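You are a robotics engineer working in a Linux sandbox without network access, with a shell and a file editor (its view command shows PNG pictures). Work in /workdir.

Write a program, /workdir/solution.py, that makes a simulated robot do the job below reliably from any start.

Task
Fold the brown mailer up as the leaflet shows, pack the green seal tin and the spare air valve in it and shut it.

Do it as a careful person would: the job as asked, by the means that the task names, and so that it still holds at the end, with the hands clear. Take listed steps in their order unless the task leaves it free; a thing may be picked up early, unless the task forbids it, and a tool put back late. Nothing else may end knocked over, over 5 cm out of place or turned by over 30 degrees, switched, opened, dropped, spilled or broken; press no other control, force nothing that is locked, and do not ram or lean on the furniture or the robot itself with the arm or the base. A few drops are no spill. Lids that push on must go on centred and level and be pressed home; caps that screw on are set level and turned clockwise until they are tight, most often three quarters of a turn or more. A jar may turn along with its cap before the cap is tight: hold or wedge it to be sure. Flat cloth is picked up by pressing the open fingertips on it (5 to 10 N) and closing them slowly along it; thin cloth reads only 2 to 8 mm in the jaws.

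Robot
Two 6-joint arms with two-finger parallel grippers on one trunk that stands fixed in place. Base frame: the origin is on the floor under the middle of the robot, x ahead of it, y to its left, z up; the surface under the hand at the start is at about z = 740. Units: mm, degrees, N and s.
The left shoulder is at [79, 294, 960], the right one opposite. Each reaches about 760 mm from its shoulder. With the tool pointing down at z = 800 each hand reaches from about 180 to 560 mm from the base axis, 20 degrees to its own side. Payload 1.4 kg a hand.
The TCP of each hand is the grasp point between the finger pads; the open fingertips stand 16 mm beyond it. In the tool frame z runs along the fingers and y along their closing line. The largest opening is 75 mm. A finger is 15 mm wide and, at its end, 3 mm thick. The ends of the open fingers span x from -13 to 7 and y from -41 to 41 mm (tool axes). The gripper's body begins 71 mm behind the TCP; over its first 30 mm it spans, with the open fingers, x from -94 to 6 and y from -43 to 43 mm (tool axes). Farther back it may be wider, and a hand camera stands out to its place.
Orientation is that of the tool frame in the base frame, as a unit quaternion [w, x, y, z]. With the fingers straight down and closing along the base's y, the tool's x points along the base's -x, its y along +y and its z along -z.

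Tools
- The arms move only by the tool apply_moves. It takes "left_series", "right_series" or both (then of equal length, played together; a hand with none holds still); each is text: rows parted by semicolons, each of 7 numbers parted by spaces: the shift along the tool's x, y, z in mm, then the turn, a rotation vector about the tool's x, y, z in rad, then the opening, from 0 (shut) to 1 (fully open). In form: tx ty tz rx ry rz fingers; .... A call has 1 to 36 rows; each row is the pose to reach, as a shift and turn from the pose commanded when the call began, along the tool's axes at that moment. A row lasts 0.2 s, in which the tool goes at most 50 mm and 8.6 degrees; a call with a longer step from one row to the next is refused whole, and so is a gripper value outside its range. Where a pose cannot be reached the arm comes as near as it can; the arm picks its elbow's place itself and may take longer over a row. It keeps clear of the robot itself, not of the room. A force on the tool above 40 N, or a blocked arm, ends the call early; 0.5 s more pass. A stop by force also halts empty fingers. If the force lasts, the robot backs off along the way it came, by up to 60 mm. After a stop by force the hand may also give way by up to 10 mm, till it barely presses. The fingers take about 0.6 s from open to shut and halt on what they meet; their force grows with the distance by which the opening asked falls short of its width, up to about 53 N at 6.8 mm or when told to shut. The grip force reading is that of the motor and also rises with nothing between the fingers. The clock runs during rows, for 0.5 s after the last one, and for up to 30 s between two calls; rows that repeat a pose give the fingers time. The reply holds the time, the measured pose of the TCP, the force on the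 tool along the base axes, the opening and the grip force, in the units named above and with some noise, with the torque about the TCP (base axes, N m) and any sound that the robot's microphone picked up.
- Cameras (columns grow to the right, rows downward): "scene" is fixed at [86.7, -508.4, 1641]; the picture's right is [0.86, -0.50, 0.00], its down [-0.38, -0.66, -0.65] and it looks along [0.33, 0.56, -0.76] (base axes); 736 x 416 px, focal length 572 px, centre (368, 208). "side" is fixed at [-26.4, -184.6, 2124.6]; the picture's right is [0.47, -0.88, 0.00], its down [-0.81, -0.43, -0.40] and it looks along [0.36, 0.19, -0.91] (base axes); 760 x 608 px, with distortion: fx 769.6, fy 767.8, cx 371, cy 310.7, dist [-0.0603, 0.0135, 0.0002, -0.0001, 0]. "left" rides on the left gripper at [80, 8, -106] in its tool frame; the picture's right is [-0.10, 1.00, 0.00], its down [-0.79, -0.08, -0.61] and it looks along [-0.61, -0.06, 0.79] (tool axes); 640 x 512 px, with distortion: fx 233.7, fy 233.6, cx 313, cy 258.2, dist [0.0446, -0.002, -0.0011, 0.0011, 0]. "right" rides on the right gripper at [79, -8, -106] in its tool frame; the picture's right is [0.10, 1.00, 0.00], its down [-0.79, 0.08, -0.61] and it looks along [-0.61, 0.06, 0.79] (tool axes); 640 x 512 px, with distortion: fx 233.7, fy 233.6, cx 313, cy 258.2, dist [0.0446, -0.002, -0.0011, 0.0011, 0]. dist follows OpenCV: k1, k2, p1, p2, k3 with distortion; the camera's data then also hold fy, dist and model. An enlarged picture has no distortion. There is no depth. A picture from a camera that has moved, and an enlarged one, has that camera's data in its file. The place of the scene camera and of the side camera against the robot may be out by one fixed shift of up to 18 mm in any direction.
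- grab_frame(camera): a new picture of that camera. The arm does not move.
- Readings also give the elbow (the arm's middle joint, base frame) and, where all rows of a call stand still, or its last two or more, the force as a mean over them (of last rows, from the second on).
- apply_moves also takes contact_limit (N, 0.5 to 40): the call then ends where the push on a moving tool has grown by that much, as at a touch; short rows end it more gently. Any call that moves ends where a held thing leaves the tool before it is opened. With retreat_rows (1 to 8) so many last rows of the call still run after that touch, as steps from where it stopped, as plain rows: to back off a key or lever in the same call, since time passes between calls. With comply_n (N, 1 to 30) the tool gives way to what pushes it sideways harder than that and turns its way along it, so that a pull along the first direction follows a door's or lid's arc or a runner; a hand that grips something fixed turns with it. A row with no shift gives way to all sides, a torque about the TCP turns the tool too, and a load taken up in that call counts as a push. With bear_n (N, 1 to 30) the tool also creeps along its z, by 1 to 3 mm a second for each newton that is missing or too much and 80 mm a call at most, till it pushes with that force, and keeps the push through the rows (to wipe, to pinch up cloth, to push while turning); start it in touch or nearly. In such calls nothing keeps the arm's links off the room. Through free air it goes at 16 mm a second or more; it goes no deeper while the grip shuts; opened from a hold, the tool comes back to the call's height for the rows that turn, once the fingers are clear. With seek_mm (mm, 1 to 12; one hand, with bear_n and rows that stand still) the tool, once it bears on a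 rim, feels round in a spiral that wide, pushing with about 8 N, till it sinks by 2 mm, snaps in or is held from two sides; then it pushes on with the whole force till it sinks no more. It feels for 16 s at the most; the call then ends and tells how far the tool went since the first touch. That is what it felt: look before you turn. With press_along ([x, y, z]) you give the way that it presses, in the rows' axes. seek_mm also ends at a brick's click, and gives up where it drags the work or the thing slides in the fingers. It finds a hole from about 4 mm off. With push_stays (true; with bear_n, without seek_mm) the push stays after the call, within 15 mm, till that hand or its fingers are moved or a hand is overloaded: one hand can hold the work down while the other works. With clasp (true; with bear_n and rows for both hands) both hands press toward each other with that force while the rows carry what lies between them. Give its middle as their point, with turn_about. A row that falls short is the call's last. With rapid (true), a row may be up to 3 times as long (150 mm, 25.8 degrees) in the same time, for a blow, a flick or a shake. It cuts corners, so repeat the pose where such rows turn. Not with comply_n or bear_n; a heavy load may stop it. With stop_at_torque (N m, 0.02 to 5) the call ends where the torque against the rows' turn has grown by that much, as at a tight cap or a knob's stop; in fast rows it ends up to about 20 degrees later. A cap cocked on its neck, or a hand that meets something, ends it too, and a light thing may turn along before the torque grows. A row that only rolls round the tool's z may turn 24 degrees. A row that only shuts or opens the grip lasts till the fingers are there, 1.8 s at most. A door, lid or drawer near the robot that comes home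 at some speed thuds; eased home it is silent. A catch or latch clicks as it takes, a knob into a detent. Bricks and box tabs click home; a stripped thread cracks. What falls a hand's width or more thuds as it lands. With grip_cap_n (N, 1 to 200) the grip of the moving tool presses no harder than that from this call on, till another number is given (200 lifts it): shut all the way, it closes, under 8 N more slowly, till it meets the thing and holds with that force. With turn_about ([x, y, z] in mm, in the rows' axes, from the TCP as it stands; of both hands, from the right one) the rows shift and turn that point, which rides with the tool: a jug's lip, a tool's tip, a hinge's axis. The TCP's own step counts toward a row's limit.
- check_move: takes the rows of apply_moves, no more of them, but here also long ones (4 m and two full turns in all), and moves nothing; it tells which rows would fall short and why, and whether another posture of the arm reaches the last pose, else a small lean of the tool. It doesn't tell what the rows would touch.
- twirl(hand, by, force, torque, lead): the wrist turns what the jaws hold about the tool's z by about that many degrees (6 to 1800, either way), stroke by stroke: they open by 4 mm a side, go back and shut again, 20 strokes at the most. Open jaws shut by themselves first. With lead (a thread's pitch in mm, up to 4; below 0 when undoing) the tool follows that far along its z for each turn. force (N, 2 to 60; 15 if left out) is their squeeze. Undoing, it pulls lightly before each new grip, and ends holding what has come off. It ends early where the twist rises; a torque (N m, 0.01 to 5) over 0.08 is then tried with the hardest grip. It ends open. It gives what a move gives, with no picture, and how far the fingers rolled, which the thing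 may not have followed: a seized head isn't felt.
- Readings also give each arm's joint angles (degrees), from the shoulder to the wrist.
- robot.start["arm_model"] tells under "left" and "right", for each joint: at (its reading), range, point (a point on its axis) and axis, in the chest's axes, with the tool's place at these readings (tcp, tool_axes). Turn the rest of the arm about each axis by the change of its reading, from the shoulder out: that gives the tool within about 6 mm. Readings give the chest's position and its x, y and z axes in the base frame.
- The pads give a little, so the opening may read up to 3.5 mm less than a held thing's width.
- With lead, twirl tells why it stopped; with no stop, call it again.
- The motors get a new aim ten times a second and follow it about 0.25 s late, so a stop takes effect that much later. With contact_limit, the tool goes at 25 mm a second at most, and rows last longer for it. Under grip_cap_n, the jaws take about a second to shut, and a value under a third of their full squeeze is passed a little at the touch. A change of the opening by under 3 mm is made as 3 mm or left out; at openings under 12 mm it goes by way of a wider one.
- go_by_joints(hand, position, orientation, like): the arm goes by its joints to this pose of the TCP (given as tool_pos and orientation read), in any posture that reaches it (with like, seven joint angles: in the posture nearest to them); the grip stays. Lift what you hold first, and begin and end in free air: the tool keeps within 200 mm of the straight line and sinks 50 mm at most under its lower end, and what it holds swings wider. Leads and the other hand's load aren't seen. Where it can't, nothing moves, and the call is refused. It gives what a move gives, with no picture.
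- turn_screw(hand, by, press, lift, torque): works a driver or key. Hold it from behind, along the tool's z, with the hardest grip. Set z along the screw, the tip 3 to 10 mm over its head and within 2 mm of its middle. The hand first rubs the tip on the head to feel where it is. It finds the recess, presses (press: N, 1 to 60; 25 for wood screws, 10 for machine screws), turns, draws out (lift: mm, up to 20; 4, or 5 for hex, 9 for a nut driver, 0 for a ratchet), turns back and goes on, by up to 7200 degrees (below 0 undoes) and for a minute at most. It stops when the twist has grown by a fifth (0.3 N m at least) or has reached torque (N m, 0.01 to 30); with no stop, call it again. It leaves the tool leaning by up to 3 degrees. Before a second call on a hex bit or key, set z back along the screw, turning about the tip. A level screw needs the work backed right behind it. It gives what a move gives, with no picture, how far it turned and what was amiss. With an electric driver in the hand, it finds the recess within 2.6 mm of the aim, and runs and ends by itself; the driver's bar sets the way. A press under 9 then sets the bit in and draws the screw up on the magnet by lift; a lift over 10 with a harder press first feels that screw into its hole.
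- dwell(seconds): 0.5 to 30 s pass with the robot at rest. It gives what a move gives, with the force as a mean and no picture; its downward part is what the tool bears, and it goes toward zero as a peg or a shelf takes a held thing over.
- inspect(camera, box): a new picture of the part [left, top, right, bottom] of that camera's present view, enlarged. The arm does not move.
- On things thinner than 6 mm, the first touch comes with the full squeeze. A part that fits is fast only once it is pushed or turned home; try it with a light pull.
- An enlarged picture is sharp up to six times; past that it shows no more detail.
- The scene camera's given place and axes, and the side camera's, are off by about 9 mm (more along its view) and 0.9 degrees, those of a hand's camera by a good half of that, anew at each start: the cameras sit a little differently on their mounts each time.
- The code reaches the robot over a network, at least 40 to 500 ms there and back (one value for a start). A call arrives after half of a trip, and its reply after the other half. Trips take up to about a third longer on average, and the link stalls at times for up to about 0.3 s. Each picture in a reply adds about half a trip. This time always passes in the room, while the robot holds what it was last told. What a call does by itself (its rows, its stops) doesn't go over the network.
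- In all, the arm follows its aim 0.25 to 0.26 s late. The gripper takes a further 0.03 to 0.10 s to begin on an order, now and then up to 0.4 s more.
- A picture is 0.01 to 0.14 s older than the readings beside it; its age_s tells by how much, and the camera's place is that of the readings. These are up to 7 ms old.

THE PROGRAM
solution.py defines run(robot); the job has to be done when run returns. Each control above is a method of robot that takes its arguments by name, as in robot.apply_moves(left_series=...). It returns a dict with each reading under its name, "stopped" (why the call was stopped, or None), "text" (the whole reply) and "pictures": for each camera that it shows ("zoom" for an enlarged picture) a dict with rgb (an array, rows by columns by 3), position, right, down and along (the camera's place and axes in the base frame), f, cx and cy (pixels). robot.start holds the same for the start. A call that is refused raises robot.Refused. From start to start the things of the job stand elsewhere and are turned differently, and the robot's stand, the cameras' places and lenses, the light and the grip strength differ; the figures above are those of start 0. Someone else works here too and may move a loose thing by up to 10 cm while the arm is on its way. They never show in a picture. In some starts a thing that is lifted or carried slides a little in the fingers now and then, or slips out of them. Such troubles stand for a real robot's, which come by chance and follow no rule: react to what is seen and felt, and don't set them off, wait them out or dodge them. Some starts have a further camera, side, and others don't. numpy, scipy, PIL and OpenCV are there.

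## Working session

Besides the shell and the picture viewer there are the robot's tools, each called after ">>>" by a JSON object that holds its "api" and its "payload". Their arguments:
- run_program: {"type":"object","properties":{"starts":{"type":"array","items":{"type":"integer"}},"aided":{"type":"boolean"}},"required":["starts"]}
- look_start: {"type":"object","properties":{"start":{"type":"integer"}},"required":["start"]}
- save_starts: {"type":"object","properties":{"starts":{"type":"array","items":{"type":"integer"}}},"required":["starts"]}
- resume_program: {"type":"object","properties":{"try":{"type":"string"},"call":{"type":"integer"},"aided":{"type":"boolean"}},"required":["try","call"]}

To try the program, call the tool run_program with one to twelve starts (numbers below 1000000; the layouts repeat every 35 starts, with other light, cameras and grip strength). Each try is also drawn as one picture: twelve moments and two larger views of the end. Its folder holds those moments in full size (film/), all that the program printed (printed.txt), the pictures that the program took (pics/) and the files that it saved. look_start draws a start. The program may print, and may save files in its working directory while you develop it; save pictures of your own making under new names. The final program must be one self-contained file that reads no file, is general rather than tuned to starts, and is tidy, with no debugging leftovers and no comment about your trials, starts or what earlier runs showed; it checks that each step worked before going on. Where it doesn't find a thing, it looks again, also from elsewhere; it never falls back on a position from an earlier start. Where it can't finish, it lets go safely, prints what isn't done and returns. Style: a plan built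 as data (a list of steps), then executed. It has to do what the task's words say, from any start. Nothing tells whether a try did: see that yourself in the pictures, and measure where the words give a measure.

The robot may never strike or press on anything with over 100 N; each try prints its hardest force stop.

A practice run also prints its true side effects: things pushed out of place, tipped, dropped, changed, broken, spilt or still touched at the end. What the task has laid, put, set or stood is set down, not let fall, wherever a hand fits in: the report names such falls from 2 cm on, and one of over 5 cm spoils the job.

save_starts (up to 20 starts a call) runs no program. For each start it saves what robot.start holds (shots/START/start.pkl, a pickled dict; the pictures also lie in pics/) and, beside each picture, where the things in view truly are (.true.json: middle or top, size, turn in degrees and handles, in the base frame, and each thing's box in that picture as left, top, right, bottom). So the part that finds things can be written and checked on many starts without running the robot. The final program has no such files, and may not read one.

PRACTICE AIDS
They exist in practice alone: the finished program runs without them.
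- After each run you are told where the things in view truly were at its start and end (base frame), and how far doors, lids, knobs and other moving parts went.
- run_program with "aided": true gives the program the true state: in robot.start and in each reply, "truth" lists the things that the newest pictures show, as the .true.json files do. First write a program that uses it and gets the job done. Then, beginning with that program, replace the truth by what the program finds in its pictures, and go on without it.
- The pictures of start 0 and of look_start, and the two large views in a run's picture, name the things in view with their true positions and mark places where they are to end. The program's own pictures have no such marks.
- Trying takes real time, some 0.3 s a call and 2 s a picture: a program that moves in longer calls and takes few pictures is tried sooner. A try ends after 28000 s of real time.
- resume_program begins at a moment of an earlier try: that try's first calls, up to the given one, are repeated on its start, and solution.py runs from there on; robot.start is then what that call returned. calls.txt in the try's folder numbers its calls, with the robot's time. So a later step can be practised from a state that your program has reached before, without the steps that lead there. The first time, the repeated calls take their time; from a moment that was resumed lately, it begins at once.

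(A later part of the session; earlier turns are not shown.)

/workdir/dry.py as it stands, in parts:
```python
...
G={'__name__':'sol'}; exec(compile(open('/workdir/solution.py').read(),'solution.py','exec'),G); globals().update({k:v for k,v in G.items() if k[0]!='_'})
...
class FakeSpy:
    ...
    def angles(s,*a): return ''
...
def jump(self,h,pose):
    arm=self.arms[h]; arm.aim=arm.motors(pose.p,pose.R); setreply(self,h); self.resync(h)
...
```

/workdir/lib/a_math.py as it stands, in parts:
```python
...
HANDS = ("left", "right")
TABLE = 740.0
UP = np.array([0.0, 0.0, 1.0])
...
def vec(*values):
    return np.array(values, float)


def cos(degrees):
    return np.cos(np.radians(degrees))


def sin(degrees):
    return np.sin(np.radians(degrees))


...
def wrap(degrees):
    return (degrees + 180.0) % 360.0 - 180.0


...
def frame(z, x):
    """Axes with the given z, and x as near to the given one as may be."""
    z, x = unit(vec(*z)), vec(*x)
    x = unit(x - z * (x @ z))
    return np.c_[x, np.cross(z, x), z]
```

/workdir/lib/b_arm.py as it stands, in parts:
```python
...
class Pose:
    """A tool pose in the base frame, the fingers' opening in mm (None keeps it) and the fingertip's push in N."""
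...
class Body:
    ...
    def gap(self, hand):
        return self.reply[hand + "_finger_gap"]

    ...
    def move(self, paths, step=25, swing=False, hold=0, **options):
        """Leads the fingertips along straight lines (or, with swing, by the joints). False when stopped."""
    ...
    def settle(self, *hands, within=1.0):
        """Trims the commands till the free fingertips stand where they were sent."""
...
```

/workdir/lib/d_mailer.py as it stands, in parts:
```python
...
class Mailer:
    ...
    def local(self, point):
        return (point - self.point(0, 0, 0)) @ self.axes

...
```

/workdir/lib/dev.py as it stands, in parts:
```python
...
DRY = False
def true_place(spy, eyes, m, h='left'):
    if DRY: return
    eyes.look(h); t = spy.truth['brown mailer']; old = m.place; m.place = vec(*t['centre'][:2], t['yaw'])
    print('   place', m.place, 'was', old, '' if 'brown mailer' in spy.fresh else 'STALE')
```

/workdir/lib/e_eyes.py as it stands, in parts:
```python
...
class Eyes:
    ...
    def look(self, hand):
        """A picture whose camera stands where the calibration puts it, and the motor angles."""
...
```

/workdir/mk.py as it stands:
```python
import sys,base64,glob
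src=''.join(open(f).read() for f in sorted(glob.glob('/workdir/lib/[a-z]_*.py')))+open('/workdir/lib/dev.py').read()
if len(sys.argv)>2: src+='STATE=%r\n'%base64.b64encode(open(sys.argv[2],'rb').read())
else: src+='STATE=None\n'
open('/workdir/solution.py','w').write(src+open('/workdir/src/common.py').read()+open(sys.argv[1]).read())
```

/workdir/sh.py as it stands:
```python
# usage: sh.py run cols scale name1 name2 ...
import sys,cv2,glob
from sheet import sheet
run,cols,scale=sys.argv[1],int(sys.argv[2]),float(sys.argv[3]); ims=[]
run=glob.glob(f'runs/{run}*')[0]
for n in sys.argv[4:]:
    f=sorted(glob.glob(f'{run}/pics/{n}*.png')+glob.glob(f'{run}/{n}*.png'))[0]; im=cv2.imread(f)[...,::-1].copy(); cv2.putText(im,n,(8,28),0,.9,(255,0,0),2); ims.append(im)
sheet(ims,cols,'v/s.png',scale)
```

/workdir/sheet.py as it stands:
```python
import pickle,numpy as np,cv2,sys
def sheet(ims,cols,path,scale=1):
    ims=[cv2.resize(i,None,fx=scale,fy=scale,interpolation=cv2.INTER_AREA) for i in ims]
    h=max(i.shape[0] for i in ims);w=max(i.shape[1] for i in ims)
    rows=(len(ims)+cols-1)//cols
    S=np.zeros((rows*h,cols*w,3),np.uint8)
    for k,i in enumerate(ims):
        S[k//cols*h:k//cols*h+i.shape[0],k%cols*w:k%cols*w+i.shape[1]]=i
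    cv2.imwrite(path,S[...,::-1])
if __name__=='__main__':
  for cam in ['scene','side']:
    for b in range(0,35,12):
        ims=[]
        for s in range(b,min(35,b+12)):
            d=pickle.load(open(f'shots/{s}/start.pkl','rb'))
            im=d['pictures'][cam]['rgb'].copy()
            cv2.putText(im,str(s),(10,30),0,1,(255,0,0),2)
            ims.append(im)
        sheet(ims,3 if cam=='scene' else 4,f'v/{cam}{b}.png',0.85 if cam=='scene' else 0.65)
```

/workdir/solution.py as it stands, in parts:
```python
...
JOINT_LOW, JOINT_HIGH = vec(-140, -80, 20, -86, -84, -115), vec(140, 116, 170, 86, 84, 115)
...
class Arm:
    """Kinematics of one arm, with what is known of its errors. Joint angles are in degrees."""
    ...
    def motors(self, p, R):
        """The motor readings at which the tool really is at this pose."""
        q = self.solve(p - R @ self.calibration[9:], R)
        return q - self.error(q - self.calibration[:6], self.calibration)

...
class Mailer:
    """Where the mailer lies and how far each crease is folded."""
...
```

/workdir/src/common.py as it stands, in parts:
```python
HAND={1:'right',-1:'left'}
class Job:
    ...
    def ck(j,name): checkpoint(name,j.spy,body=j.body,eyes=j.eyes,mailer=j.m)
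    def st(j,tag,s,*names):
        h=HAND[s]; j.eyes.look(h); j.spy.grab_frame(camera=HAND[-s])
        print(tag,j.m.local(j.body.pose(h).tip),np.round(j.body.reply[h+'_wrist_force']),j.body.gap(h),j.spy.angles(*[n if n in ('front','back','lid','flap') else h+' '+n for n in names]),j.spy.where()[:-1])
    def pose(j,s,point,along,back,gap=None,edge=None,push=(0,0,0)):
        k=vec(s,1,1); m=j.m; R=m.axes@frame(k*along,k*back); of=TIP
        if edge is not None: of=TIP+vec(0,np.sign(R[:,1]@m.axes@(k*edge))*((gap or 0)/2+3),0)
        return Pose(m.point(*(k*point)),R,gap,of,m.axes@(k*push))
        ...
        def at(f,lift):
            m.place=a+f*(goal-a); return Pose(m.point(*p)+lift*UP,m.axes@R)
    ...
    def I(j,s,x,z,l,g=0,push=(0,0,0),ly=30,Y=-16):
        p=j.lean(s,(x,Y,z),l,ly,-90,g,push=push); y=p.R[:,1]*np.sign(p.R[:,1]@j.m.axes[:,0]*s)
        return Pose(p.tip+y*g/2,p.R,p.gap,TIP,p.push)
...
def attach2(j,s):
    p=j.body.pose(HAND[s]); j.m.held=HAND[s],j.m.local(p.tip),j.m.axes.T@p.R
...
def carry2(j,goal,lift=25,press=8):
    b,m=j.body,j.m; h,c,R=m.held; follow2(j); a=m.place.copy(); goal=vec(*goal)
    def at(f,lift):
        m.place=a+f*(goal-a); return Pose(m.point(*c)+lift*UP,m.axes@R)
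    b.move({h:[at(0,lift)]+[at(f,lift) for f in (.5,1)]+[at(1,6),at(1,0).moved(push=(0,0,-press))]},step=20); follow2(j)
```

>>> {"api": "resume_program", "payload": {"try": "067_start17", "call": 216, "aided": true}}

```text
start 17: the program ran to its end; ended at 408 s after 41 calls; force stops 0; side effects: none; picture: runs/068_start17/film.png
truly, at the start (base frame, mm): brown mailer middle [478.0, 32.0, 741.0], turned -171.0 degrees; green seal tin middle [373.0, 213.0, 748.0], turned -3.0 degrees; brown mailer inside top [479.0, 28.0, 743.0], turned -171.0 degrees; spare air valve middle [382.0, -257.0, 749.0], turned 108.0 degrees; brown mailer right front ear middle [355.0, 95.0, 741.0], turned to -0.0 degrees (shut 90.0, open 0.0); brown mailer right lid wing middle [400.0, -144.0, 741.0], turned to 0.0 degrees (shut 90.0, open 0.0); brown mailer right back ear middle [379.0, -64.0, 741.0], turned to 0.0 degrees (shut 90.0, open 0.0); brown mailer front wall middle [466.0, 113.0, 741.0], turned to 0.0 degrees (shut 90.0, open 0.0); brown mailer right inner wall middle [290.0, 3.0, 741.0], turned to -0.0 degrees (shut 90.0, open 0.0); brown mailer right wall top middle [322.0, 8.0, 741.0], turned to -0.0 degrees (shut 90.0, open 0.0); brown mailer right outer wall middle [356.0, 13.0, 741.0], turned to -0.0 degrees (shut 90.0, open 0.0); brown mailer lid middle [503.0, -128.0, 741.0], turned to -0.0 degrees (shut 90.0, open 0.0); brown mailer back wall middle [491.0, -49.0, 741.0], turned to -0.0 degrees (shut 90.0, open 0.0); brown mailer tuck flap middle [515.0, -204.0, 741.0], turned to -0.0 degrees (shut 90.0, open 0.0); brown mailer left front ear middle [577.0, 129.0, 741.0], turned to -0.0 degrees (shut 90.0, open 0.0); brown mailer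 left outer wall middle [601.0, 51.0, 741.0], turned to -0.0 degrees (shut 90.0, open 0.0)
truly, at the end (base frame, mm): brown mailer middle [425.0, -127.0, 741.0], turned -90.0 degrees; green seal tin middle [373.0, 213.0, 748.0], turned -3.0 degrees; brown mailer inside top [429.0, -127.0, 743.0], turned -90.0 degrees; spare air valve middle [377.0, -266.0, 749.0], turned 105.0 degrees; brown mailer right wall top middle [424.0, -218.0, 803.0], turned to 86.9 degrees (shut 90.0, open 0.0); brown mailer left wall top middle [425.0, -37.0, 803.0], turned to 86.2 degrees (shut 90.0, open 0.0); brown mailer right lid wing middle [479.0, -232.0, 852.0], turned to 0.2 degrees (shut 90.0, open 0.0); brown mailer left lid wing middle [479.0, -23.0, 852.0], turned to 1.2 degrees (shut 90.0, open 0.0); brown mailer left outer wall middle [425.0, -34.0, 772.0], turned to 89.5 degrees (shut 90.0, open 0.0); brown mailer right outer wall middle [424.0, -221.0, 772.0], turned to 89.5 degrees (shut 90.0, open 0.0); brown mailer left inner wall middle [425.0, -41.0, 773.0], turned to 93.1 degrees (shut 90.0, open 0.0); brown mailer right inner wall middle [424.0, -214.0, 773.0], turned to 92.4 degrees (shut 90.0, open 0.0); brown mailer left back ear middle [455.0, -37.0, 771.0], turned to 89.4 degrees (shut 90.0, open 0.0); brown mailer tuck flap middle [482.0, -128.0, 929.0], turned to -1.3 degrees (shut 90.0, open 0.0); brown mailer front wall middle [373.0, -127.0, 772.0], turned to 88.9 degrees (shut 90.0, open 0.0); brown mailer lid middle [479.0, -128.0, 852.0], turned to -0.9 degrees (shut 90.0, open 0.0)
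truly, parts that move: brown mailer right front ear turns from 90 (shut) to 0 (open) degrees: -0 at the start, -0 to 90 on the way, 89.4 at the end; brown mailer right lid wing turns from 90 (shut) to 0 (open) degrees: 0 at the start, 0 to 0.2 on the way, 0.2 at the end; brown mailer right back ear turns from 90 (shut) to 0 (open) degrees: 0 at the start, 0 to 90 on the way, 90 at the end; brown mailer front wall turns from 90 (shut) to 0 (open) degrees: 0 at the start, 0 to 88.9 on the way, 88.9 at the end; brown mailer right inner wall turns from 90 (shut) to 0 (open) degrees: -0 at the start, -0 to 110.5 on the way, 92.4 at the end; brown mailer right wall top turns from 90 (shut) to 0 (open) degrees: -0 at the start, -0 to 87.8 on the way, 86.9 at the end; brown mailer right outer wall turns from 90 (shut) to 0 (open) degrees: -0 at the start, -0 to 90.4 on the way, 89.5 at the end; brown mailer lid turns from 90 (shut) to 0 (open) degrees: -0 at the start, -1.2 to -0 on the way, -0.9 at the end
up [-110.7  -13.7   84.8] [-5.  5.  4.] 40.4 LO=73 LT=27 LI=7 back=90? LBE=87 LFE=87 front=85 [426.0, -130.0, 741.0] -89.
flat [-75.2 -13.4  57.8] [-3.  4.  4.] 43.6 LO=88 LT=82 LI=11 back=90? LBE=89 LFE=89 front=86 [426.0, -130.0, 741.0] -89.
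135 [-78.5 -13.   42.3] [-4.  5.  6.] 34.8 LO=88 LT=98 LI=30 back=90? LBE=89 LFE=90 front=86 [426.0, -129.0, 741.0] -89.
160 [-84.7 -11.4  37.7] [-4.  4.  4.] 22.8 LO=89 LT=98 LI=58 back=90? LBE=89 LFE=89 front=86 [429.0, -128.0, 741.0] -88.
in [-86.3  -6.3  32.4] [-5.  7.  4.] 22.0 LO=89 LT=98 LI=62 back=90? LBE=89 LFE=89 front=86 [429.0, -128.0, 741.0] -88.
shut [-86.7  -6.3  32.8] [-3.  5.  7.] 14.2 LO=90 LT=72 LI=100 back=90? LBE=91 LFE=91 front=86 [430.0, -128.0, 741.0] -89.
cap [-89.5  -5.8  32.8] [0. 1. 4.] 9.0 LO=90 LT=70 LI=110 back=90? LBE=90 LFE=90 front=86 [431.0, -128.0, 741.0] -89.
   HEAR 241 heard: click
10 [-91.6  -4.7  25. ] [-4.  2. 19.] 9.6 LO=90 LT=83 LI=97 back=90? LBE=90 LFE=90 front=87 [431.0, -128.0, 741.0] -89.
18 [-92.8  -6.6  12.1] [-0. -0. 19.] 9.6 LO=90 LT=87 LI=93 back=90? LBE=90 LFE=90 front=87 [431.0, -128.0, 741.0] -89.
open [-90.9  -7.   31.5] [ 0. -0. -4.] 30.0 LO=90 LT=86 LI=93 back=90? LBE=89 LFE=89 front=88 [431.0, -127.0, 741.0] -88.
   place [ 425. -127.  -90.] was [ 426.3 -128.2  -89.5] 
free [189.5 -79.6 152.9] [-6.  1. -1.] 0.0 RO=90 RT=87 RI=92 back=90? RBE=90? RFE=89 front=89? [425.0, -127.0, 741.0] -90.
free [-188.5  -82.7  151.4] [ 4. -5. -1.] 0.0 LO=90 LT=86 LI=93 back=90? LBE=89 LFE=89 front=89? [425.0, -127.0, 741.0] -90.
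CHECKPOINT box call 257
```

```bash
cd /workdir; ls runs/068_start17/pics | tail -5; ls runs/068_start17/film; python3 - <<'EOF'
import glob
print(sorted(glob.glob('runs/068_start17/pics/*png'))[-4:])
EOF
```

```text
305_left.png
306_left.json
306_left.png
307_right.json
307_right.png
00_330s.png
01_330s.png
02_350s.png
03_350s.png
04_350s.png
05_368s.png
06_368s.png
07_389s.png
08_389s.png
09_389s.png
10_408s.png
11_408s.png
['runs/068_start17/pics/304_right.png', 'runs/068_start17/pics/305_left.png', 'runs/068_start17/pics/306_left.png', 'runs/068_start17/pics/307_right.png']
```

View /workdir/runs/068_start17/film.png

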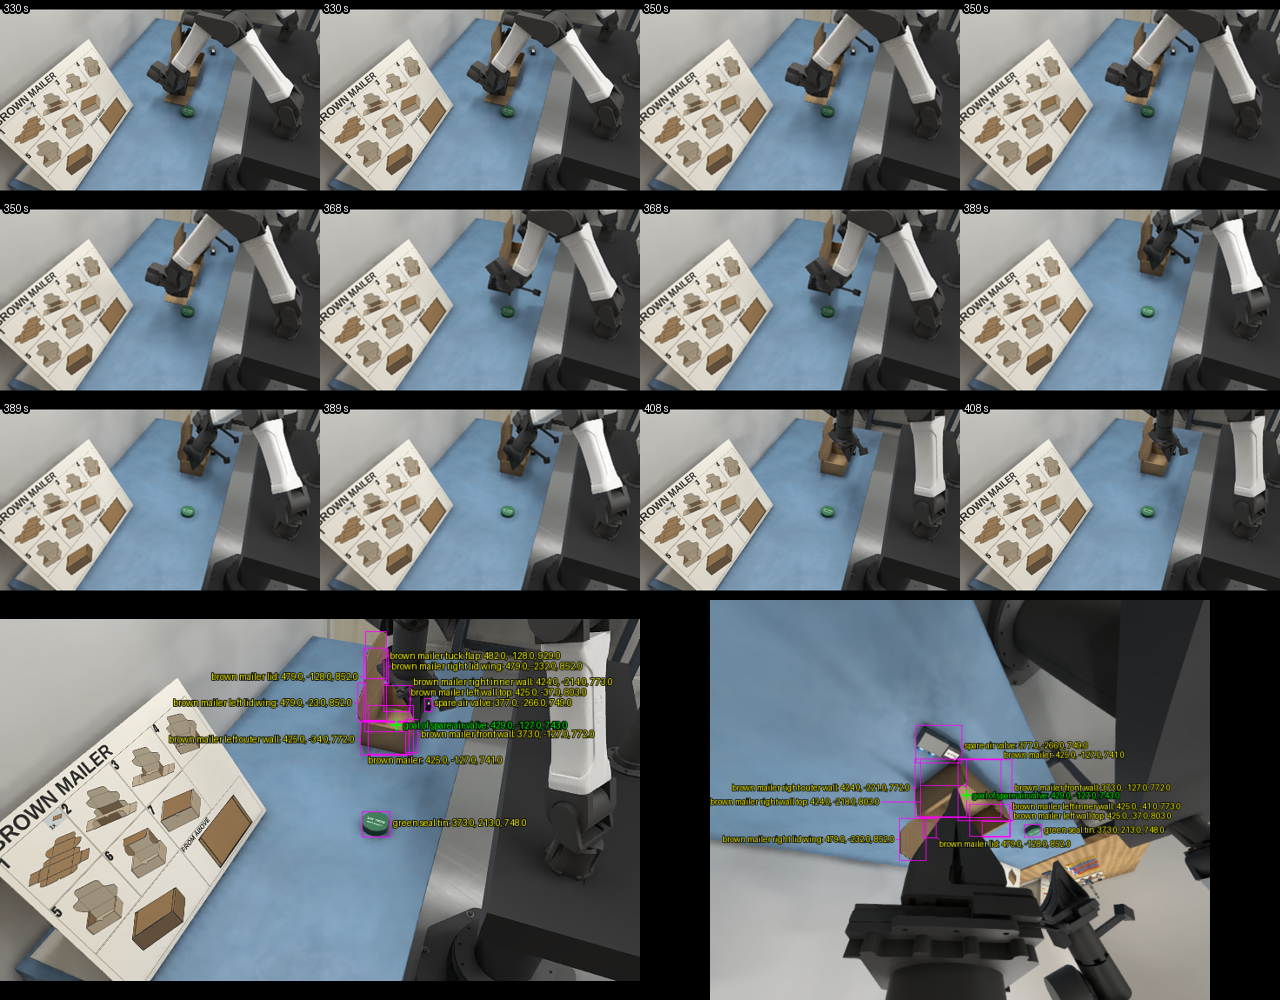

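```bash
cd /workdir; python3 - <<'EOF'
import json,glob
for t in json.load(open(glob.glob('shots/17/pics/*scene.true.json')[0]))['things']:
    if 'valve' in t['name'] or 'tin' in t['name'] or 'inside' in t['name']: print(t)
EOF
python3 sh.py 068 2 1 305_left 307_right
```

```text
{'name': 'green seal tin', 'centre': [373.0, 213.0, 748.0], 'size': [53.0, 53.0, 17.0], 'yaw': -3.0, 'tilt': 0, 'foot_top_z': [740.0, 757.0], 'box': [416, 221, 448, 250]}
{'name': 'brown mailer inside', 'top': [479.0, 28.0, 743.0], 'size': [142.0, 76.0], 'yaw': -171.0}
{'name': 'spare air valve', 'centre': [382.0, -257.0, 749.0], 'size': [68.0, 33.0, 19.0], 'yaw': 108.0, 'tilt': 0, 'foot_top_z': [740.0, 759.0], 'box': [476, 84, 494, 107]}
```

View /workdir/v/s.png

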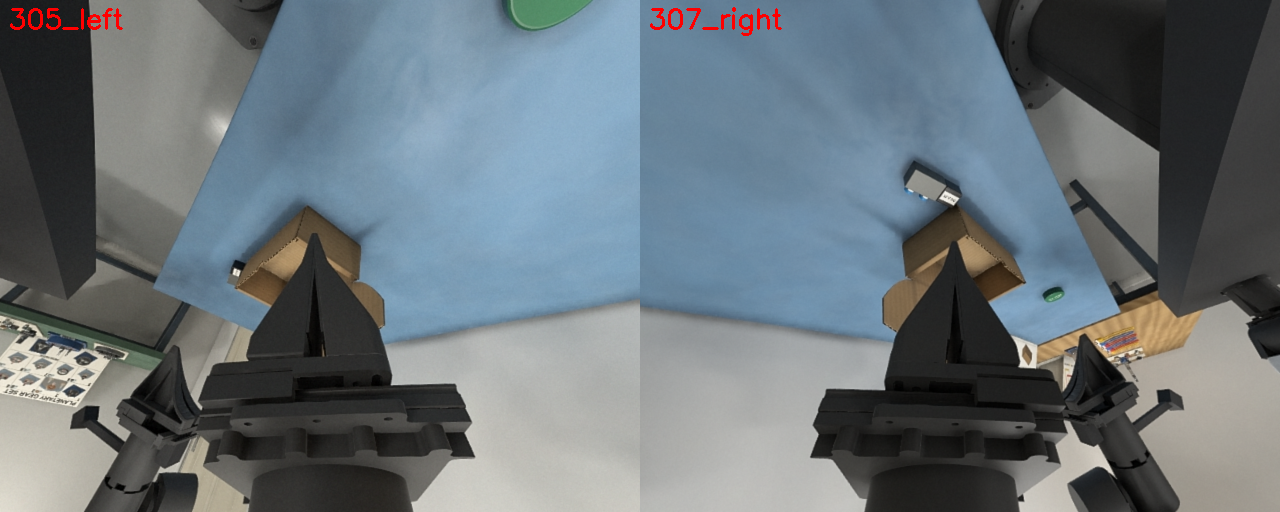

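```bash
cd /workdir; cat >> src/common.py <<'EOF'
BOXED={'back':90,'front':88,**{h+' '+n:90 for h in HANDS for n in ('outer','top','inner','front ear','back ear')}}
def aside(j,s): return j.pose(s,(190,-80,170),(-.3,0,-1),(1,-1,0),0)
def lidpt(lam,up,out=0,x=0):
    """a point so far up the lid from its hinge and so far outside of it"""
    return vec(x,51.5-up*sin(lam)+out*cos(lam),62.5+up*cos(lam)+out*sin(lam))
def flapgrip(j,s,lam,f,gap=None,r=18,x=45,b=35,down=0):
    up=vec(0,-sin(lam+f),cos(lam+f))
    return j.pose(s,lidpt(lam,99.5,0,x)+r*up,-up*cos(b)-vec(sin(b),0,0),(1,0,0),gap,push=-down*vec(0,-sin(lam),cos(lam)))
def wingtip(j,s,a,u=32,up=62,f=0,out=7,l=62,ly=0):
    p=vec(82+u*cos(a)+out*sin(a),51.5-u*sin(a)+out*cos(a),62.5+up)
    return j.pose(s,p,(-sin(l)*cos(ly),sin(l)*sin(ly),-cos(l)),(0,0,1),0,push=f*vec(-sin(a),-cos(a),0))
EOF
cat > src/x26.py <<'EOF'
def run(robot):
    j=Job(robot); b,m,spy=j.body,j.m,j.spy; m.angles.update(BOXED)
    H=lambda g,f=0,z=36,y=-16: j.I(1,90-g/2,z,0,g,(0,0,-f),ly=32,Y=y); h='right'
    b.move({h:H(30,0,100,-56)},step=30,swing=True); b.move({h:H(30)},step=15); b.settle(h); b.move({h:H(0)},hold=3,grip_cap_n=25); attach2(j,1)
    carry2(j,(435,-60,-90)); b.move({h:H(30)},hold=2,grip_cap_n=200); b.move({h:H(30,0,110,-60)},step=20); true_place(spy,j.eyes,m,'right')
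    for s,name,X,width in ((1,'spare air valve',33,33),(-1,'green seal tin',25,53)):
        h=HAND[s]; t=spy.truth[name] if not DRY else {'centre':[377,-266*s,749],'yaw':105}
        c=vec(*t['centre'][:2],TABLE); cam=wrap(t['yaw']) if s>0 else 180
        if cos(cam)>0: cam+=180
        d=vec(cos(cam),sin(cam),0); l=26; R=frame(-d*sin(l)-UP*cos(l),d); at=lambda z,g=None: Pose(c+d*6+UP*z,R,g)
        b.move({h:at(110,75)},step=30,swing=True); b.move({h:at(30,75)},step=20); b.settle(h); b.move({h:at(9,75)},step=8); b.move({h:at(9,0)},hold=3,grip_cap_n=20)
        print(name,b.gap(h),b.pose(h).tip-c); b.move({h:at(110)},step=20); j.eyes.look(h)
        put=lambda z,g=None,y=-12,f=0: j.pose(s,(X,y,z),(0,sin(l),-cos(l)),(0,-1,0),g,push=(0,0,-f))
        b.move({h:put(110,y=-30)},step=25,swing=True); b.settle(h); j.st('over',s,'lid'); b.move({h:[put(88,y=-12),put(14),put(12,f=2)]},step=10); j.st('in',s,'lid')
        g=b.gap(h)+8; b.move({h:put(12,g)},hold=2,grip_cap_n=200); b.move({h:[put(50,y=-12),put(110,y=-40)]},step=15); j.st('out',s,'lid')
        if not DRY: print(m.local(vec(*spy.truth[name]['centre'])),spy.truth[name]['yaw'])
        b.move({h:aside(j,s)},step=30,swing=True)
    true_place(spy,j.eyes,m); j.ck('packed')
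    W=('wing','lid','flap'); s=1; h,o='right','left'
    b.move({o:flapgrip(j,-s,0,0,36,r=90),h:wingtip(j,s,0,u=110,out=30)},step=30,swing=True); b.move({o:flapgrip(j,-s,0,0,36,r=-8,x=55),h:wingtip(j,s,0,out=20)},step=15); b.settle(h,o)
    b.move({o:flapgrip(j,-s,0,0,0,r=-8,x=55)},hold=3,grip_cap_n=200); b.move({o:flapgrip(j,-s,0,0,r=-8,x=55,down=7)},step=5); j.st('held',s,*W)
    for A in ((0,20,40,60),(80,100,120),(140,160)):
        b.move({h:[wingtip(j,s,a,f=3,ly=np.interp(a,[60,160],[0,10])) for a in A]},step=10); m.angles[h+' wing']=A[-1]; j.st(A[-1],s,*W)
    spy.dwell(seconds=4); b.move({h:[wingtip(j,s,a,ly=10) for a in (130,100,70)]+[wingtip(j,s,50,u=80)]},step=15); m.angles[h+' wing']=92; j.st('rest',s,*W); j.ck('wing')
EOF
python3 mk.py src/x26.py runs/068_start17/ck_box.pkl && python3 dry.py 425 -127 -90
```

```text
  DRY run 776 rlid 0 finger-lid row 9; rpanel 1 carriage-lid
  DRY run 777 rlid 1 finger-lid row 0; rpanel 1 carriage-lid
  DRY run 777 rlid 1 finger-lid row 1
  DRY run 776 llid 4 finger-flap row 11
  DRY run 776 llid 0 finger-lid row 9; lpanel 1 carriage-lid
  DRY run 777 llid 1 finger-lid row 0; lpanel 1 carriage-lid
  DRY run 777 llid 1 finger-lid row 1
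  DRY run 782 lJ -6 J3 row 21/22; rJ -1 J4 row 21/22
  DRY run 782 rJ 2 J4 row 0/7; lpanel 5 carriage-flap; llid 5 carriage-flap row 6
  DRY run 783 llid -1 finger-flap row 1; lpanel 5 carriage-flap
  DRY run 783 lpanel 5 carriage-flap; llid -1 finger-flap row 1
  DRY run 785 rlid -1 finger-right wing row 3
  DRY run 785 rlid -1 finger-right wing row 3
  DRY run 785 rlid -1 finger-right wing row 1; rJ 2 J6 row 3/4
dry time 68.0
```

```bash
cd /workdir; python3 - <<'EOF'
s=open('src/x26.py').read()
s=s.replace("flapgrip(j,-s,0,0,36,r=90),h:wingtip(j,s,0,u=110,out=30)","flapgrip(j,-s,0,0,36,r=50,x=100,b=45),h:wingtip(j,s,0,u=90,out=20,l=55)")
open('src/x26.py','w').write(s)
EOF
sed -i 's/f=0,out=7,l=62,ly=0/f=0,out=7,l=58,ly=0/' src/common.py
python3 mk.py src/x26.py runs/068_start17/ck_box.pkl && python3 dry.py 425 -127 -90 | tail -8
```

```text
  DRY run 777 llid 1 finger-lid row 1
  DRY run 782 lpanel 5 carriage-flap; llid 5 carriage-flap row 4
  DRY run 783 llid -1 finger-flap row 1; lpanel 5 carriage-flap
  DRY run 783 lpanel 5 carriage-flap; llid -1 finger-flap row 1
  DRY run 785 rlid -1 finger-right wing row 3
  DRY run 785 rlid -1 finger-right wing row 1
  DRY run 785 rlid -1 finger-right wing row 3
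dry time 67.60000000000001
```

>>> {"api": "resume_program", "payload": {"try": "068_start17", "call": 257, "aided": true}}

```text
start 17: the program ran to its end; ended at 528 s after 82 calls; force stops 0; side effects: parcel lid is still touched; parcel flap is still touched; picture: runs/069_start17/film.png
truly, at the start (base frame, mm): brown mailer middle [478.0, 32.0, 741.0], turned -171.0 degrees; green seal tin middle [373.0, 213.0, 748.0], turned -3.0 degrees; brown mailer inside top [479.0, 28.0, 743.0], turned -171.0 degrees; spare air valve middle [382.0, -257.0, 749.0], turned 108.0 degrees; brown mailer right front ear middle [355.0, 95.0, 741.0], turned to -0.0 degrees (shut 90.0, open 0.0); brown mailer right lid wing middle [400.0, -144.0, 741.0], turned to 0.0 degrees (shut 90.0, open 0.0); brown mailer right back ear middle [379.0, -64.0, 741.0], turned to 0.0 degrees (shut 90.0, open 0.0); brown mailer front wall middle [466.0, 113.0, 741.0], turned to 0.0 degrees (shut 90.0, open 0.0); brown mailer right inner wall middle [290.0, 3.0, 741.0], turned to -0.0 degrees (shut 90.0, open 0.0); brown mailer right wall top middle [322.0, 8.0, 741.0], turned to -0.0 degrees (shut 90.0, open 0.0); brown mailer right outer wall middle [356.0, 13.0, 741.0], turned to -0.0 degrees (shut 90.0, open 0.0); brown mailer lid middle [503.0, -128.0, 741.0], turned to -0.0 degrees (shut 90.0, open 0.0); brown mailer back wall middle [491.0, -49.0, 741.0], turned to -0.0 degrees (shut 90.0, open 0.0); brown mailer tuck flap middle [515.0, -204.0, 741.0], turned to -0.0 degrees (shut 90.0, open 0.0); brown mailer left front ear middle [577.0, 129.0, 741.0], turned to -0.0 degrees (shut 90.0, open 0.0); brown mailer left outer wall middle [601.0, 51.0,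 741.0], turned to -0.0 degrees (shut 90.0, open 0.0)
truly, at the end (base frame, mm): brown mailer middle [430.0, -66.0, 741.0], turned -92.0 degrees; green seal tin middle [420.0, -42.0, 751.0], turned -6.0 degrees; brown mailer inside top [434.0, -66.0, 743.0], turned -92.0 degrees; spare air valve middle [424.0, -96.0, 752.0], turned 175.0 degrees; brown mailer left lid wing middle [486.0, 36.0, 852.0], turned to 1.2 degrees (shut 90.0, open 0.0); brown mailer tuck flap middle [482.0, -68.0, 929.0], turned to -0.2 degrees (shut 90.0, open 0.0); brown mailer right lid wing middle [456.0, -148.0, 853.0], turned to 92.5 degrees (shut 90.0, open 0.0); brown mailer lid middle [482.0, -68.0, 852.0], turned to -0.2 degrees (shut 90.0, open 0.0); brown mailer right wall top middle [426.0, -156.0, 803.0], turned to 86.5 degrees (shut 90.0, open 0.0); brown mailer left wall top middle [434.0, 24.0, 803.0], turned to 86.2 degrees (shut 90.0, open 0.0); brown mailer right outer wall middle [426.0, -159.0, 772.0], turned to 89.5 degrees (shut 90.0, open 0.0); brown mailer right inner wall middle [426.0, -152.0, 773.0], turned to 92.8 degrees (shut 90.0, open 0.0); brown mailer right front ear middle [397.0, -154.0, 771.0], turned to 89.4 degrees (shut 90.0, open 0.0); brown mailer left back ear middle [463.0, 23.0, 771.0], turned to 89.4 degrees (shut 90.0, open 0.0); brown mailer left inner wall middle [434.0, 21.0, 773.0], turned to 93.1 degrees (shut 90.0, open 0.0); brown mailer left outer wall middle [434.0, 28.0, 772.0], turned to 89.5 degrees (shut 90.0, open 0.0)
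truly, parts that move: brown mailer right front ear turns from 90 (shut) to 0 (open) degrees: -0 at the start, -0 to 90 on the way, 89.4 at the end; brown mailer right lid wing turns from 90 (shut) to 0 (open) degrees: 0 at the start, 0 to 157.7 on the way, 92.5 at the end; brown mailer right back ear turns from 90 (shut) to 0 (open) degrees: 0 at the start, 0 to 89.4 on the way, 89.4 at the end; brown mailer front wall turns from 90 (shut) to 0 (open) degrees: 0 at the start, 0 to 89.3 on the way, 89.3 at the end; brown mailer right inner wall turns from 90 (shut) to 0 (open) degrees: -0 at the start, -0 to 95.2 on the way, 92.8 at the end; brown mailer right wall top turns from 90 (shut) to 0 (open) degrees: -0 at the start, -0 to 87.8 on the way, 86.5 at the end; brown mailer right outer wall turns from 90 (shut) to 0 (open) degrees: -0 at the start, -0 to 90.4 on the way, 89.5 at the end; brown mailer lid turns from 90 (shut) to 0 (open) degrees: -0 at the start, -1.2 to 0.5 on the way, -0.2 at the end
   place [431. -67. -92.] was [429.6 -70.  -91.8] 
spare air valve 24.6 [-3.6  6.4 10.8]
over [ 33.4 -29.9 109.6] [0. 1. 2.] 24.6 lid=-1 [431.0, -67.0, 741.0] -92.
in [ 38.  -17.2  11.6] [-5. -0. 16.] 24.8 lid=-1 [431.0, -67.0, 741.0] -92.
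out [ 34.9 -37.4 111.1] [ 0.  0. -3.] 32.8 lid=-1 [431.0, -67.0, 741.0] -92.
[30.2 -4.9 12. ] 175.0
green seal tin 52.2 [-6.1 -1.1 10.3]
over [-25.  -29.4 110.2] [-1.  0.  2.] 52.2 lid=-1 [431.0, -67.0, 741.0] -92.
in [-24.6 -13.2  13.4] [-6.  8. 14.] 52.2 lid=-1 [431.0, -67.0, 741.0] -92.
out [-21.3 -35.8 111.7] [ 3. -2. -3.] 60.2 lid=-1 [431.0, -67.0, 741.0] -92.
[-23.6 -10.8  11. ] -6.0
   place [431. -67. -92.] was [431. -67. -92.] 
CHECKPOINT packed call 316
held [114.4  71.9 124.8] [-5.  3.  1.] 0.0 RW=0 lid=0 flap=-0 [430.0, -66.0, 742.0] -93.
60 [103.8  25.  123.8] [ 7. -7. -4.] 0.0 RW=34 lid=0 flap=-1 [426.0, -63.0, 742.0] -95.
120 [ 71.5  16.5 123.3] [ 5. -5. -4.] 0.0 RW=114 lid=-0 flap=-1 [428.0, -65.0, 742.0] -94.
   LIMIT right joint 6 [ -0.5  34.8 115.6  10.9  57.2 117.9]
160 [ 55.3  32.7 122.8] [ 3. -2. -2.] 0.0 RW=158 lid=-0 flap=-0 [430.0, -66.0, 742.0] -93.
   LIMIT right joint 6 [ -1.4  34.  116.8  11.8  57.5 116.3]
rest [137.7  -2.5 123. ] [-4.  4.  2.] 0.0 RW=92 lid=-0 flap=-0 [430.0, -66.0, 741.0] -92.
CHECKPOINT wing call 339
```

```bash
cd /workdir; cat >> src/common.py <<'EOF'
def roof(j,s,lam,f,t,r=36,x=0,back=0,gap=None,push=0,lift=0):
    """front fingertip on the flap, rear one on the lid; t = lean toward the front"""
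    a=lam+f; p=lidpt(lam,99.5,0,x)+r*vec(0,-sin(a),cos(a))+(2+lift)*vec(0,cos(a),sin(a)); y=vec(0,cos(t),sin(t)); n=vec(0,cos(lam),sin(lam))
    g=(lidpt(lam,0,1.5)-p)@n/(y@n)+back if gap is None else gap
    return j.pose(s,p+y*g/2,(0,sin(t),-cos(t)),(1,0,0),g,push=push*vec(0,sin(t),-cos(t)))
EOF
cat > src/x27.py <<'EOF'
def run(robot):
    j=Job(robot); b,m,spy=j.body,j.m,j.spy; m.angles.update(BOXED); m.angles['right wing']=92
    W=('wing','lid','flap')
    if DRY: b.jump('left',flapgrip(j,-1,0,0,0,r=-8,x=55)); b.jump('right',wingtip(j,1,50,u=80))
    b.move({'left':flapgrip(j,-1,0,0,r=-8,x=55)},step=5); b.move({'left':flapgrip(j,-1,0,0,30,r=-8,x=55)},hold=2)
    s=-1; h,o='left','right'
    b.move({h:[flapgrip(j,s,0,0,30,r=50,x=100,b=45),wingtip(j,s,0,u=90,up=110,out=20,l=55)],o:[wingtip(j,-s,50,u=80,up=130),flapgrip(j,-s,0,0,36,r=50,x=100,b=45)]},step=30,swing=True); true_place(spy,j.eyes,m)
    b.move({o:flapgrip(j,-s,0,0,36,r=-8,x=55),h:wingtip(j,s,0,out=20)},step=15); b.settle(h,o)
    b.move({o:flapgrip(j,-s,0,0,0,r=-8,x=55)},hold=3,grip_cap_n=200); b.move({o:flapgrip(j,-s,0,0,r=-8,x=55,down=7)},step=5); j.st('held',s,*W)
    b.move({h:[wingtip(j,s,a,f=3,ly=np.interp(a,[60,160],[0,6])) for a in range(0,161,20)]},step=10); m.angles[h+' wing']=160; j.st(160,s,*W)
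    spy.dwell(seconds=5); b.move({h:[wingtip(j,s,a,ly=6) for a in (130,100,70)]+[wingtip(j,s,50,u=80)]},step=15); m.angles[h+' wing']=92; j.st('rest',s,*W)
    s=1; h,o='right','left'; G=lambda *a,**k: flapgrip(j,s,*a,**k)
    b.move({h:G(0,0,r=-8,x=55)},step=5); b.move({h:G(0,0,16,r=-8,x=55)},hold=2); b.move({h:G(0,0,16,r=24,x=30,b=45)},step=10); b.move({h:G(0,0,0,r=24,x=30,b=45)},hold=3); j.ck('wings')
    for F in ((0,20,40,60),(80,100)):
        b.move({h:[G(0,f,r=24,x=30,b=45,down=7) for f in F]},step=10); m.angles['flap']=F[-1]; j.st(F[-1],s,*W)
    spy.dwell(seconds=3); b.move({h:[G(0,f,r=24,x=30,b=45,down=2) for f in (80,60)]},step=10); m.angles['flap']=60
    b.move({h:G(0,60,24,r=24,x=30,b=45)},hold=2); b.move({h:G(0,60,24,r=80,x=86,b=45)},step=20); true_place(spy,j.eyes,m); j.st('flap',s,*W); j.ck('flap')
    R=lambda *a,**k: roof(j,s,*a,**k)
    b.move({h:R(0,58,0,gap=48,lift=40)},step=25,swing=True); b.move({h:R(0,58,0,gap=48,lift=5)},step=10); b.settle(h)
    for lam,f,t,k in ((2,85,0,dict(gap=46)),(5,110,0,{}),(20,110,10,{}),(40,110,25,{}),(55,110,35,{}),(66,108,42,{})):
        b.move({h:R(lam,f,t,push=3,**k)},step=6); m.angles.update(lid=lam,flap=f); j.st((lam,f),s,*W)
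EOF
python3 mk.py src/x27.py runs/069_start17/ck_wing.pkl && python3 dry.py 430 -66 -90 | tail -18
```

```text
  DRY run 775 rpanel 5 carriage-flap; rlid 5 carriage-flap row 5
  DRY run 776 rlid -1 finger-flap row 1; rpanel 5 carriage-flap
  DRY run 776 rpanel 5 carriage-flap; rlid -1 finger-flap row 1
  DRY run 777 llid -1 finger-left wing row 3; lJ -17 J6 row 17/18; lpanel 1 carriage-left wing
  DRY run 778 lJ -15 J6 row 1/10
  DRY run 780 rpanel 5 carriage-flap; rlid -1 finger-flap row 1
  DRY run 780 rlid 5 carriage-flap row 0; rpanel 5 carriage-flap
  DRY run 780 rlid 6 finger-lid row 0
  DRY run 780 rlid -1 finger-flap row 1
  DRY run 782 rlid -1 finger-flap row 1
  DRY run 782 rlid -1 finger-flap row 1; rJ -37 J4 row 7/8; rpanel 3 carriage-right wing
  DRY run 783 rJ -21 J4 row 1/8; rlid -1 finger-flap row 1
  DRY run 786 rJ -17 J4 row 14/15; rlid 7 finger-flap row 14
  DRY run 786 rJ -16 J4 row 0/3; rlid -0 finger-flap row 2
  DRY run 788 rJ -10 J4 row 0/3; rlid -1 finger-flap row 0
  DRY run 788 rJ -1 J4 row 1/4; rlid -1 finger-lid row 3
  DRY run 788 rlid -1 finger-flap row 1
dry time 48.6
```

```bash
cd /workdir; cat > env.py <<'EOF'
# development: loads solution.py with a fake robot, for kinematic questions
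import pickle,numpy as np
G={'__name__':'sol'}; exec(compile(open('/workdir/solution.py').read(),'solution.py','exec'),G); globals().update({k:v for k,v in G.items() if k[0]!='_'})
j=Job.__new__(Job); j.m=Mailer(430,-66,-90); ARMS={1:Arm('right'),-1:Arm('left')}
def Q(s,p): return ARMS[s].motors(p.p,p.R)
def SL(s,p): q=Q(s,p); return np.minimum(q-JOINT_LOW,JOINT_HIGH-q)
EOF
python3 - <<'EOF'
from env import *
for place in ((430,-66,-90),(470,-66,-90),(430,-66,-60),(430,-30,-45),(430,0,-60),(390,-66,-90)):
    j.m.place=vec(*place); print(place)
    for b in (20,45,60):
        print('  b',b,[f"{f}:{SL(1,flapgrip(j,1,0,f,r=24,x=30,b=b)).min():.0f}J{SL(1,flapgrip(j,1,0,f,r=24,x=30,b=b)).argmin()+1}" for f in (0,60,80,90,100,110)])
j.m.place=vec(430,-66,-90)
for s in (1,-1):
  for a in (0,90,160): print(s,a,Q(s,wingtip(j,s,a)))
EOF
```

```text
(430, -66, -90)
  b 20 ['0:11J4', '60:29J3', '80:8J4', '90:-16J4', '100:-35J4', '110:-48J4']
  b 45 ['0:29J4', '60:23J3', '80:-0J4', '90:-21J4', '100:-37J4', '110:-48J4']
  b 60 ['0:25J5', '60:25J3', '80:0J4', '90:-17J4', '100:-31J4', '110:-41J4']
(470, -66, -90)
  b 20 ['0:-8J4', '60:37J3', '80:12J4', '90:-10J4', '100:-28J4', '110:-40J4']
  b 45 ['0:20J4', '60:32J3', '80:6J4', '90:-12J4', '100:-28J4', '110:-39J4']
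  b 60 ['0:25J5', '60:34J6', '80:7J4', '90:-9J4', '100:-22J4', '110:-33J4']
(430, -66, -60)
  b 20 ['0:-17J4', '60:21J6', '80:9J4', '90:-16J4', '100:-35J4', '110:-49J4']
  b 45 ['0:-24J4', '60:7J6', '80:17J6', '90:-7J4', '100:-31J4', '110:-48J4']
  b 60 ['0:-34J4', '60:-23J6', '80:-6J6', '90:0J5', '100:-45J4', '110:-65J4']
(430, -30, -45)
  b 20 ['0:-19J4', '60:12J6', '80:17J4', '90:-8J4', '100:-29J4', '110:-44J4']
  b 45 ['0:-30J4', '60:-14J6', '80:4J6', '90:3J4', '100:-33J4', '110:-53J4']
  b 60 ['0:-41J4', '60:-61J6', '80:-34J6', '90:-52J4', '100:-89J4', '110:-100J4']
(430, 0, -60)
  b 20 ['0:-14J4', '60:27J6', '80:13J4', '90:-9J4', '100:-27J4', '110:-40J4']
  b 45 ['0:-17J4', '60:18J6', '80:19J4', '90:-4J4', '100:-22J4', '110:-37J4']
  b 60 ['0:-24J4', '60:5J6', '80:11J5', '90:3J4', '100:-20J4', '110:-38J4']
(390, -66, -90)
  b 20 ['0:19J4', '60:23J3', '80:4J4', '90:-23J4', '100:-44J4', '110:-57J4']
  b 45 ['0:35J4', '60:15J3', '80:-7J4', '90:-30J4', '100:-47J4', '110:-57J4']
  b 60 ['0:25J5', '60:16J3', '80:-7J4', '90:-26J4', '100:-41J4', '110:-51J4']
1 0 [-7.6 52.2 81.3 58.5 57.2 75.8]
1 90 [-4.7 43.3 98.2 46.  57.7 81.1]
1 160 [ 0.3 43.7 97.3 38.5 58.  90.6]
-1 0 [  -9.9   46.1   93.3   25.2  -56.7 -108.2]
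-1 90 [ -14.4   39.6  106.5   12.2  -55.2 -115.8]
-1 160 [ -18.4   42.9  101.1    9.2  -53.6 -122.1]
```

```bash
cd /workdir; python3 - <<'EOF'
s=open('src/common.py').read()
s=s.replace("-cos(l)),(0,0,1),0,push=f*vec(-sin(a),-cos(a),0))","-cos(l)),(0,-.3,1),0,push=f*vec(-sin(a),-cos(a),0))")
s=s.replace("gap=None,push=0,lift=0):","gap=None,push=0,lift=0,b=22):")
s=s.replace("return j.pose(s,p+y*g/2,(0,sin(t),-cos(t)),(1,0,0),g,push=push*vec(0,sin(t),-cos(t)))","q=j.pose(s,p+y*g/2,vec(0,sin(t),-cos(t))*cos(b)-vec(sin(b),0,0),(1,0,0),g,push=push*vec(0,sin(t),-cos(t))); return Pose(q.tip,q.R,g,vec(6,0,16),q.push)")
open('src/common.py','w').write(s)
s=open('src/x27.py').read()
s=s.replace("((0,20,40,60),(80,100))","((0,20,40,60),(70,80))").replace("b.move({h:[G(0,f,r=24,x=30,b=45,down=2) for f in (80,60)]},step=10); m.angles['flap']=60","b.move({h:[G(0,f,r=24,x=30,b=45,down=2) for f in (65,50)]},step=10); m.angles['flap']=50")
s=s.replace("G(0,60,24,","G(0,50,24,").replace("R(0,58,0,gap=48,","R(0,48,0,gap=44,").replace("(2,85,0,dict(gap=46))","(1,68,0,dict(gap=44)),(2,88,0,dict(gap=46))").replace("ly=np.interp(a,[60,160],[0,6])","ly=0").replace("a,ly=6)","a)").replace("r=24,x=30,b=45","r=24,x=30,b=30").replace("r=80,x=86,b=45","r=80,x=62,b=30")
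open('src/x27.py','w').write(s)
EOF
python3 mk.py src/x27.py runs/069_start17/ck_wing.pkl && python3 dry.py 430 -66 -90 | grep -E "J|panel|time"
```

```text
  DRY run 772 lpanel 5 carriage-flap; llid -1 finger-flap row 0
  DRY run 772 llid 5 carriage-flap row 0; lpanel 5 carriage-flap
  DRY run 775 rpanel 5 carriage-flap; rlid 5 carriage-flap row 5
  DRY run 776 rlid -1 finger-flap row 1; rpanel 5 carriage-flap
  DRY run 776 rpanel 5 carriage-flap; rlid -1 finger-flap row 1
  DRY run 777 llid -1 finger-left wing row 3; lpanel -0 carriage-left wing
  DRY run 780 rpanel 5 carriage-flap; rlid -1 finger-flap row 1
  DRY run 780 rlid 5 carriage-flap row 0; rpanel 5 carriage-flap
  DRY run 786 rJ -10 J4 row 12/13
  DRY run 786 rJ 0 J4 row 0/3; rlid 4 finger-flap row 2
dry time 47.6
```

>>> {"api": "resume_program", "payload": {"try": "069_start17", "call": 339, "aided": true}}

```text
start 17: the program ran to its end; ended at 613 s after 63 calls; force stops 0; side effects: parcel lid is still touched; parcel flap is still touched; picture: runs/070_start17/film.png
truly, at the start (base frame, mm): brown mailer middle [478.0, 32.0, 741.0], turned -171.0 degrees; green seal tin middle [373.0, 213.0, 748.0], turned -3.0 degrees; brown mailer inside top [479.0, 28.0, 743.0], turned -171.0 degrees; spare air valve middle [382.0, -257.0, 749.0], turned 108.0 degrees; brown mailer right front ear middle [355.0, 95.0, 741.0], turned to -0.0 degrees (shut 90.0, open 0.0); brown mailer right lid wing middle [400.0, -144.0, 741.0], turned to 0.0 degrees (shut 90.0, open 0.0); brown mailer right back ear middle [379.0, -64.0, 741.0], turned to 0.0 degrees (shut 90.0, open 0.0); brown mailer front wall middle [466.0, 113.0, 741.0], turned to 0.0 degrees (shut 90.0, open 0.0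); brown mailer right inner wall middle [290.0, 3.0, 741.0], turned to -0.0 degrees (shut 90.0, open 0.0); brown mailer right wall top middle [322.0, 8.0, 741.0], turned to -0.0 degrees (shut 90.0, open 0.0); brown mailer right outer wall middle [356.0, 13.0, 741.0], turned to -0.0 degrees (shut 90.0, open 0.0); brown mailer lid middle [503.0, -128.0, 741.0], turned to -0.0 degrees (shut 90.0, open 0.0); brown mailer back wall middle [491.0, -49.0, 741.0], turned to -0.0 degrees (shut 90.0, open 0.0); brown mailer tuck flap middle [515.0, -204.0, 741.0], turned to -0.0 degrees (shut 90.0, open 0.0); brown mailer left front ear middle [577.0, 129.0, 741.0], turned to -0.0 degrees (shut 90.0, open 0.0); brown mailer left outer wall middle [601.0, 51.0, 741.0], turned to -0.0 degrees (shut 90.0, open 0.0)
truly, at the end (base frame, mm): brown mailer middle [466.0, -58.0, 741.0], turned -95.0 degrees; green seal tin middle [451.0, -33.0, 751.0], turned -8.0 degrees; spare air valve middle [454.0, -88.0, 752.0], turned 173.0 degrees; brown mailer tuck flap middle [408.0, -53.0, 807.0], turned to 79.6 degrees (shut 90.0, open 0.0); brown mailer front wall middle [414.0, -53.0, 772.0], turned to 89.5 degrees (shut 90.0, open 0.0); brown mailer lid middle [468.0, -58.0, 817.0], turned to 72.0 degrees (shut 90.0, open 0.0); brown mailer left wall top middle [473.0, 32.0, 803.0], turned to 86.2 degrees (shut 90.0, open 0.0); brown mailer right lid wing middle [455.0, -138.0, 796.0], turned to 92.5 degrees (shut 90.0, open 0.0); brown mailer left lid wing middle [468.0, 23.0, 796.0], turned to 93.8 degrees (shut 90.0, open 0.0); brown mailer right wall top middle [459.0, -148.0, 803.0], turned to 86.5 degrees (shut 90.0, open 0.0); brown mailer right front ear middle [429.0, -145.0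, 771.0], turned to 89.4 degrees (shut 90.0, open 0.0); brown mailer right inner wall middle [459.0, -144.0, 773.0], turned to 92.8 degrees (shut 90.0, open 0.0); brown mailer left outer wall middle [473.0, 36.0, 772.0], turned to 89.6 degrees (shut 90.0, open 0.0); brown mailer right outer wall middle [458.0, -151.0, 772.0], turned to 89.6 degrees (shut 90.0, open 0.0); brown mailer left inner wall middle [473.0, 29.0, 773.0], turned to 93.1 degrees (shut 90.0, open 0.0); brown mailer back wall middle [517.0, -62.0, 772.0], turned to 91.3 degrees (shut 90.0, open 0.0)
truly, parts that move: brown mailer right front ear turns from 90 (shut) to 0 (open) degrees: -0 at the start, -0 to 89.4 on the way, 89.4 at the end; brown mailer right lid wing turns from 90 (shut) to 0 (open) degrees: 0 at the start, 0 to 157.7 on the way, 92.5 at the end; brown mailer right back ear turns from 90 (shut) to 0 (open) degrees: 0 at the start, 0 to 89.5 on the way, 89.5 at the end; brown mailer front wall turns from 90 (shut) to 0 (open) degrees: 0 at the start, 0 to 89.5 on the way, 89.5 at the end; brown mailer right inner wall turns from 90 (shut) to 0 (open) degrees: -0 at the start, -0 to 93.4 on the way, 92.8 at the end; brown mailer right wall top turns from 90 (shut) to 0 (open) degrees: -0 at the start, -0 to 87.3 on the way, 86.5 at the end; brown mailer right outer wall turns from 90 (shut) to 0 (open) degrees: -0 at the start, -0 to 90.3 on the way, 89.6 at the end; brown mailer lid turns from 90 (shut) to 0 (open) degrees: -0 at the start, -1 to 72.8 on the way, 72 at the end
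   place [431. -65. -93.] was [431. -67. -92.] 
held [-113.4   71.7  125.2] [-8.  1.  2.] 0.0 LW=1 lid=-0 flap=0 [434.0, -63.0, 742.0] -94.
160 [-55.2  38.8 128.1] [-8.  3.  2.] 0.0 LW=159 lid=-0 flap=0 [435.0, -63.0, 742.0] -94.
rest [-138.6   -5.9  123.9] [ 6. -1. -4.] 0.0 LW=94 lid=-0 flap=0 [435.0, -63.0, 741.0] -94.
CHECKPOINT wings call 362
60 [ 31.3  29.6 171.4] [-1. -2.  8.] 2.0 RW=92 lid=4 flap=60 [440.0, -62.0, 744.0] -94.
80 [ 30.8  26.7 161.8] [-1. -2.  6.] 2.0 RW=92 lid=3 flap=80 [441.0, -62.0, 743.0] -94.
   place [450. -58. -94.] was [431. -65. -93.] 
flap [ 68.1 -27.1 219.4] [3. 4. 0.] 24.0 RW=92 lid=1 flap=45 [450.0, -58.0, 741.0] -94.
CHECKPOINT flap call 375
   LIMIT right joint 4 [ 24.   61.9  13.   94.2  20.5 -53.9]
   LIMIT right joint 4 [ 24.6  57.5  23.6  87.8  20.3 -53.2]
(1, 68) [  4.3  31.6 172.4] [10.  4.  6.] 45.0 RW=92 lid=6 flap=64 [450.0, -58.0, 741.0] -94.
(2, 88) [  5.3  26.7 160.2] [9. 4. 6.] 45.2 RW=92 lid=8 flap=82 [450.0, -58.0, 741.0] -94.
(5, 110) [  5.2  16.3 143.9] [7. 2. 6.] 36.2 RW=92 lid=13 flap=106 [450.0, -58.0, 741.0] -94.
(20, 110) [  6.4  -3.1 132.8] [5. 2. 5.] 36.2 RW=92 lid=26 flap=106 [450.0, -58.0, 741.0] -94.
(40, 110) [  6.7 -23.3 109.4] [4. 3. 0.] 36.4 RW=92 lid=47 flap=96 [457.0, -58.0, 741.0] -94.
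(55, 110) [  6.9 -31.1  90. ] [2. 2. 3.] 36.4 RW=92 lid=62 flap=87 [463.0, -58.0, 741.0] -94.
(66, 108) [  6.4 -35.1  72.4] [-1.  0.  4.] 39.6 RW=92 lid=72 flap=80 [466.0, -58.0, 741.0] -95.
```

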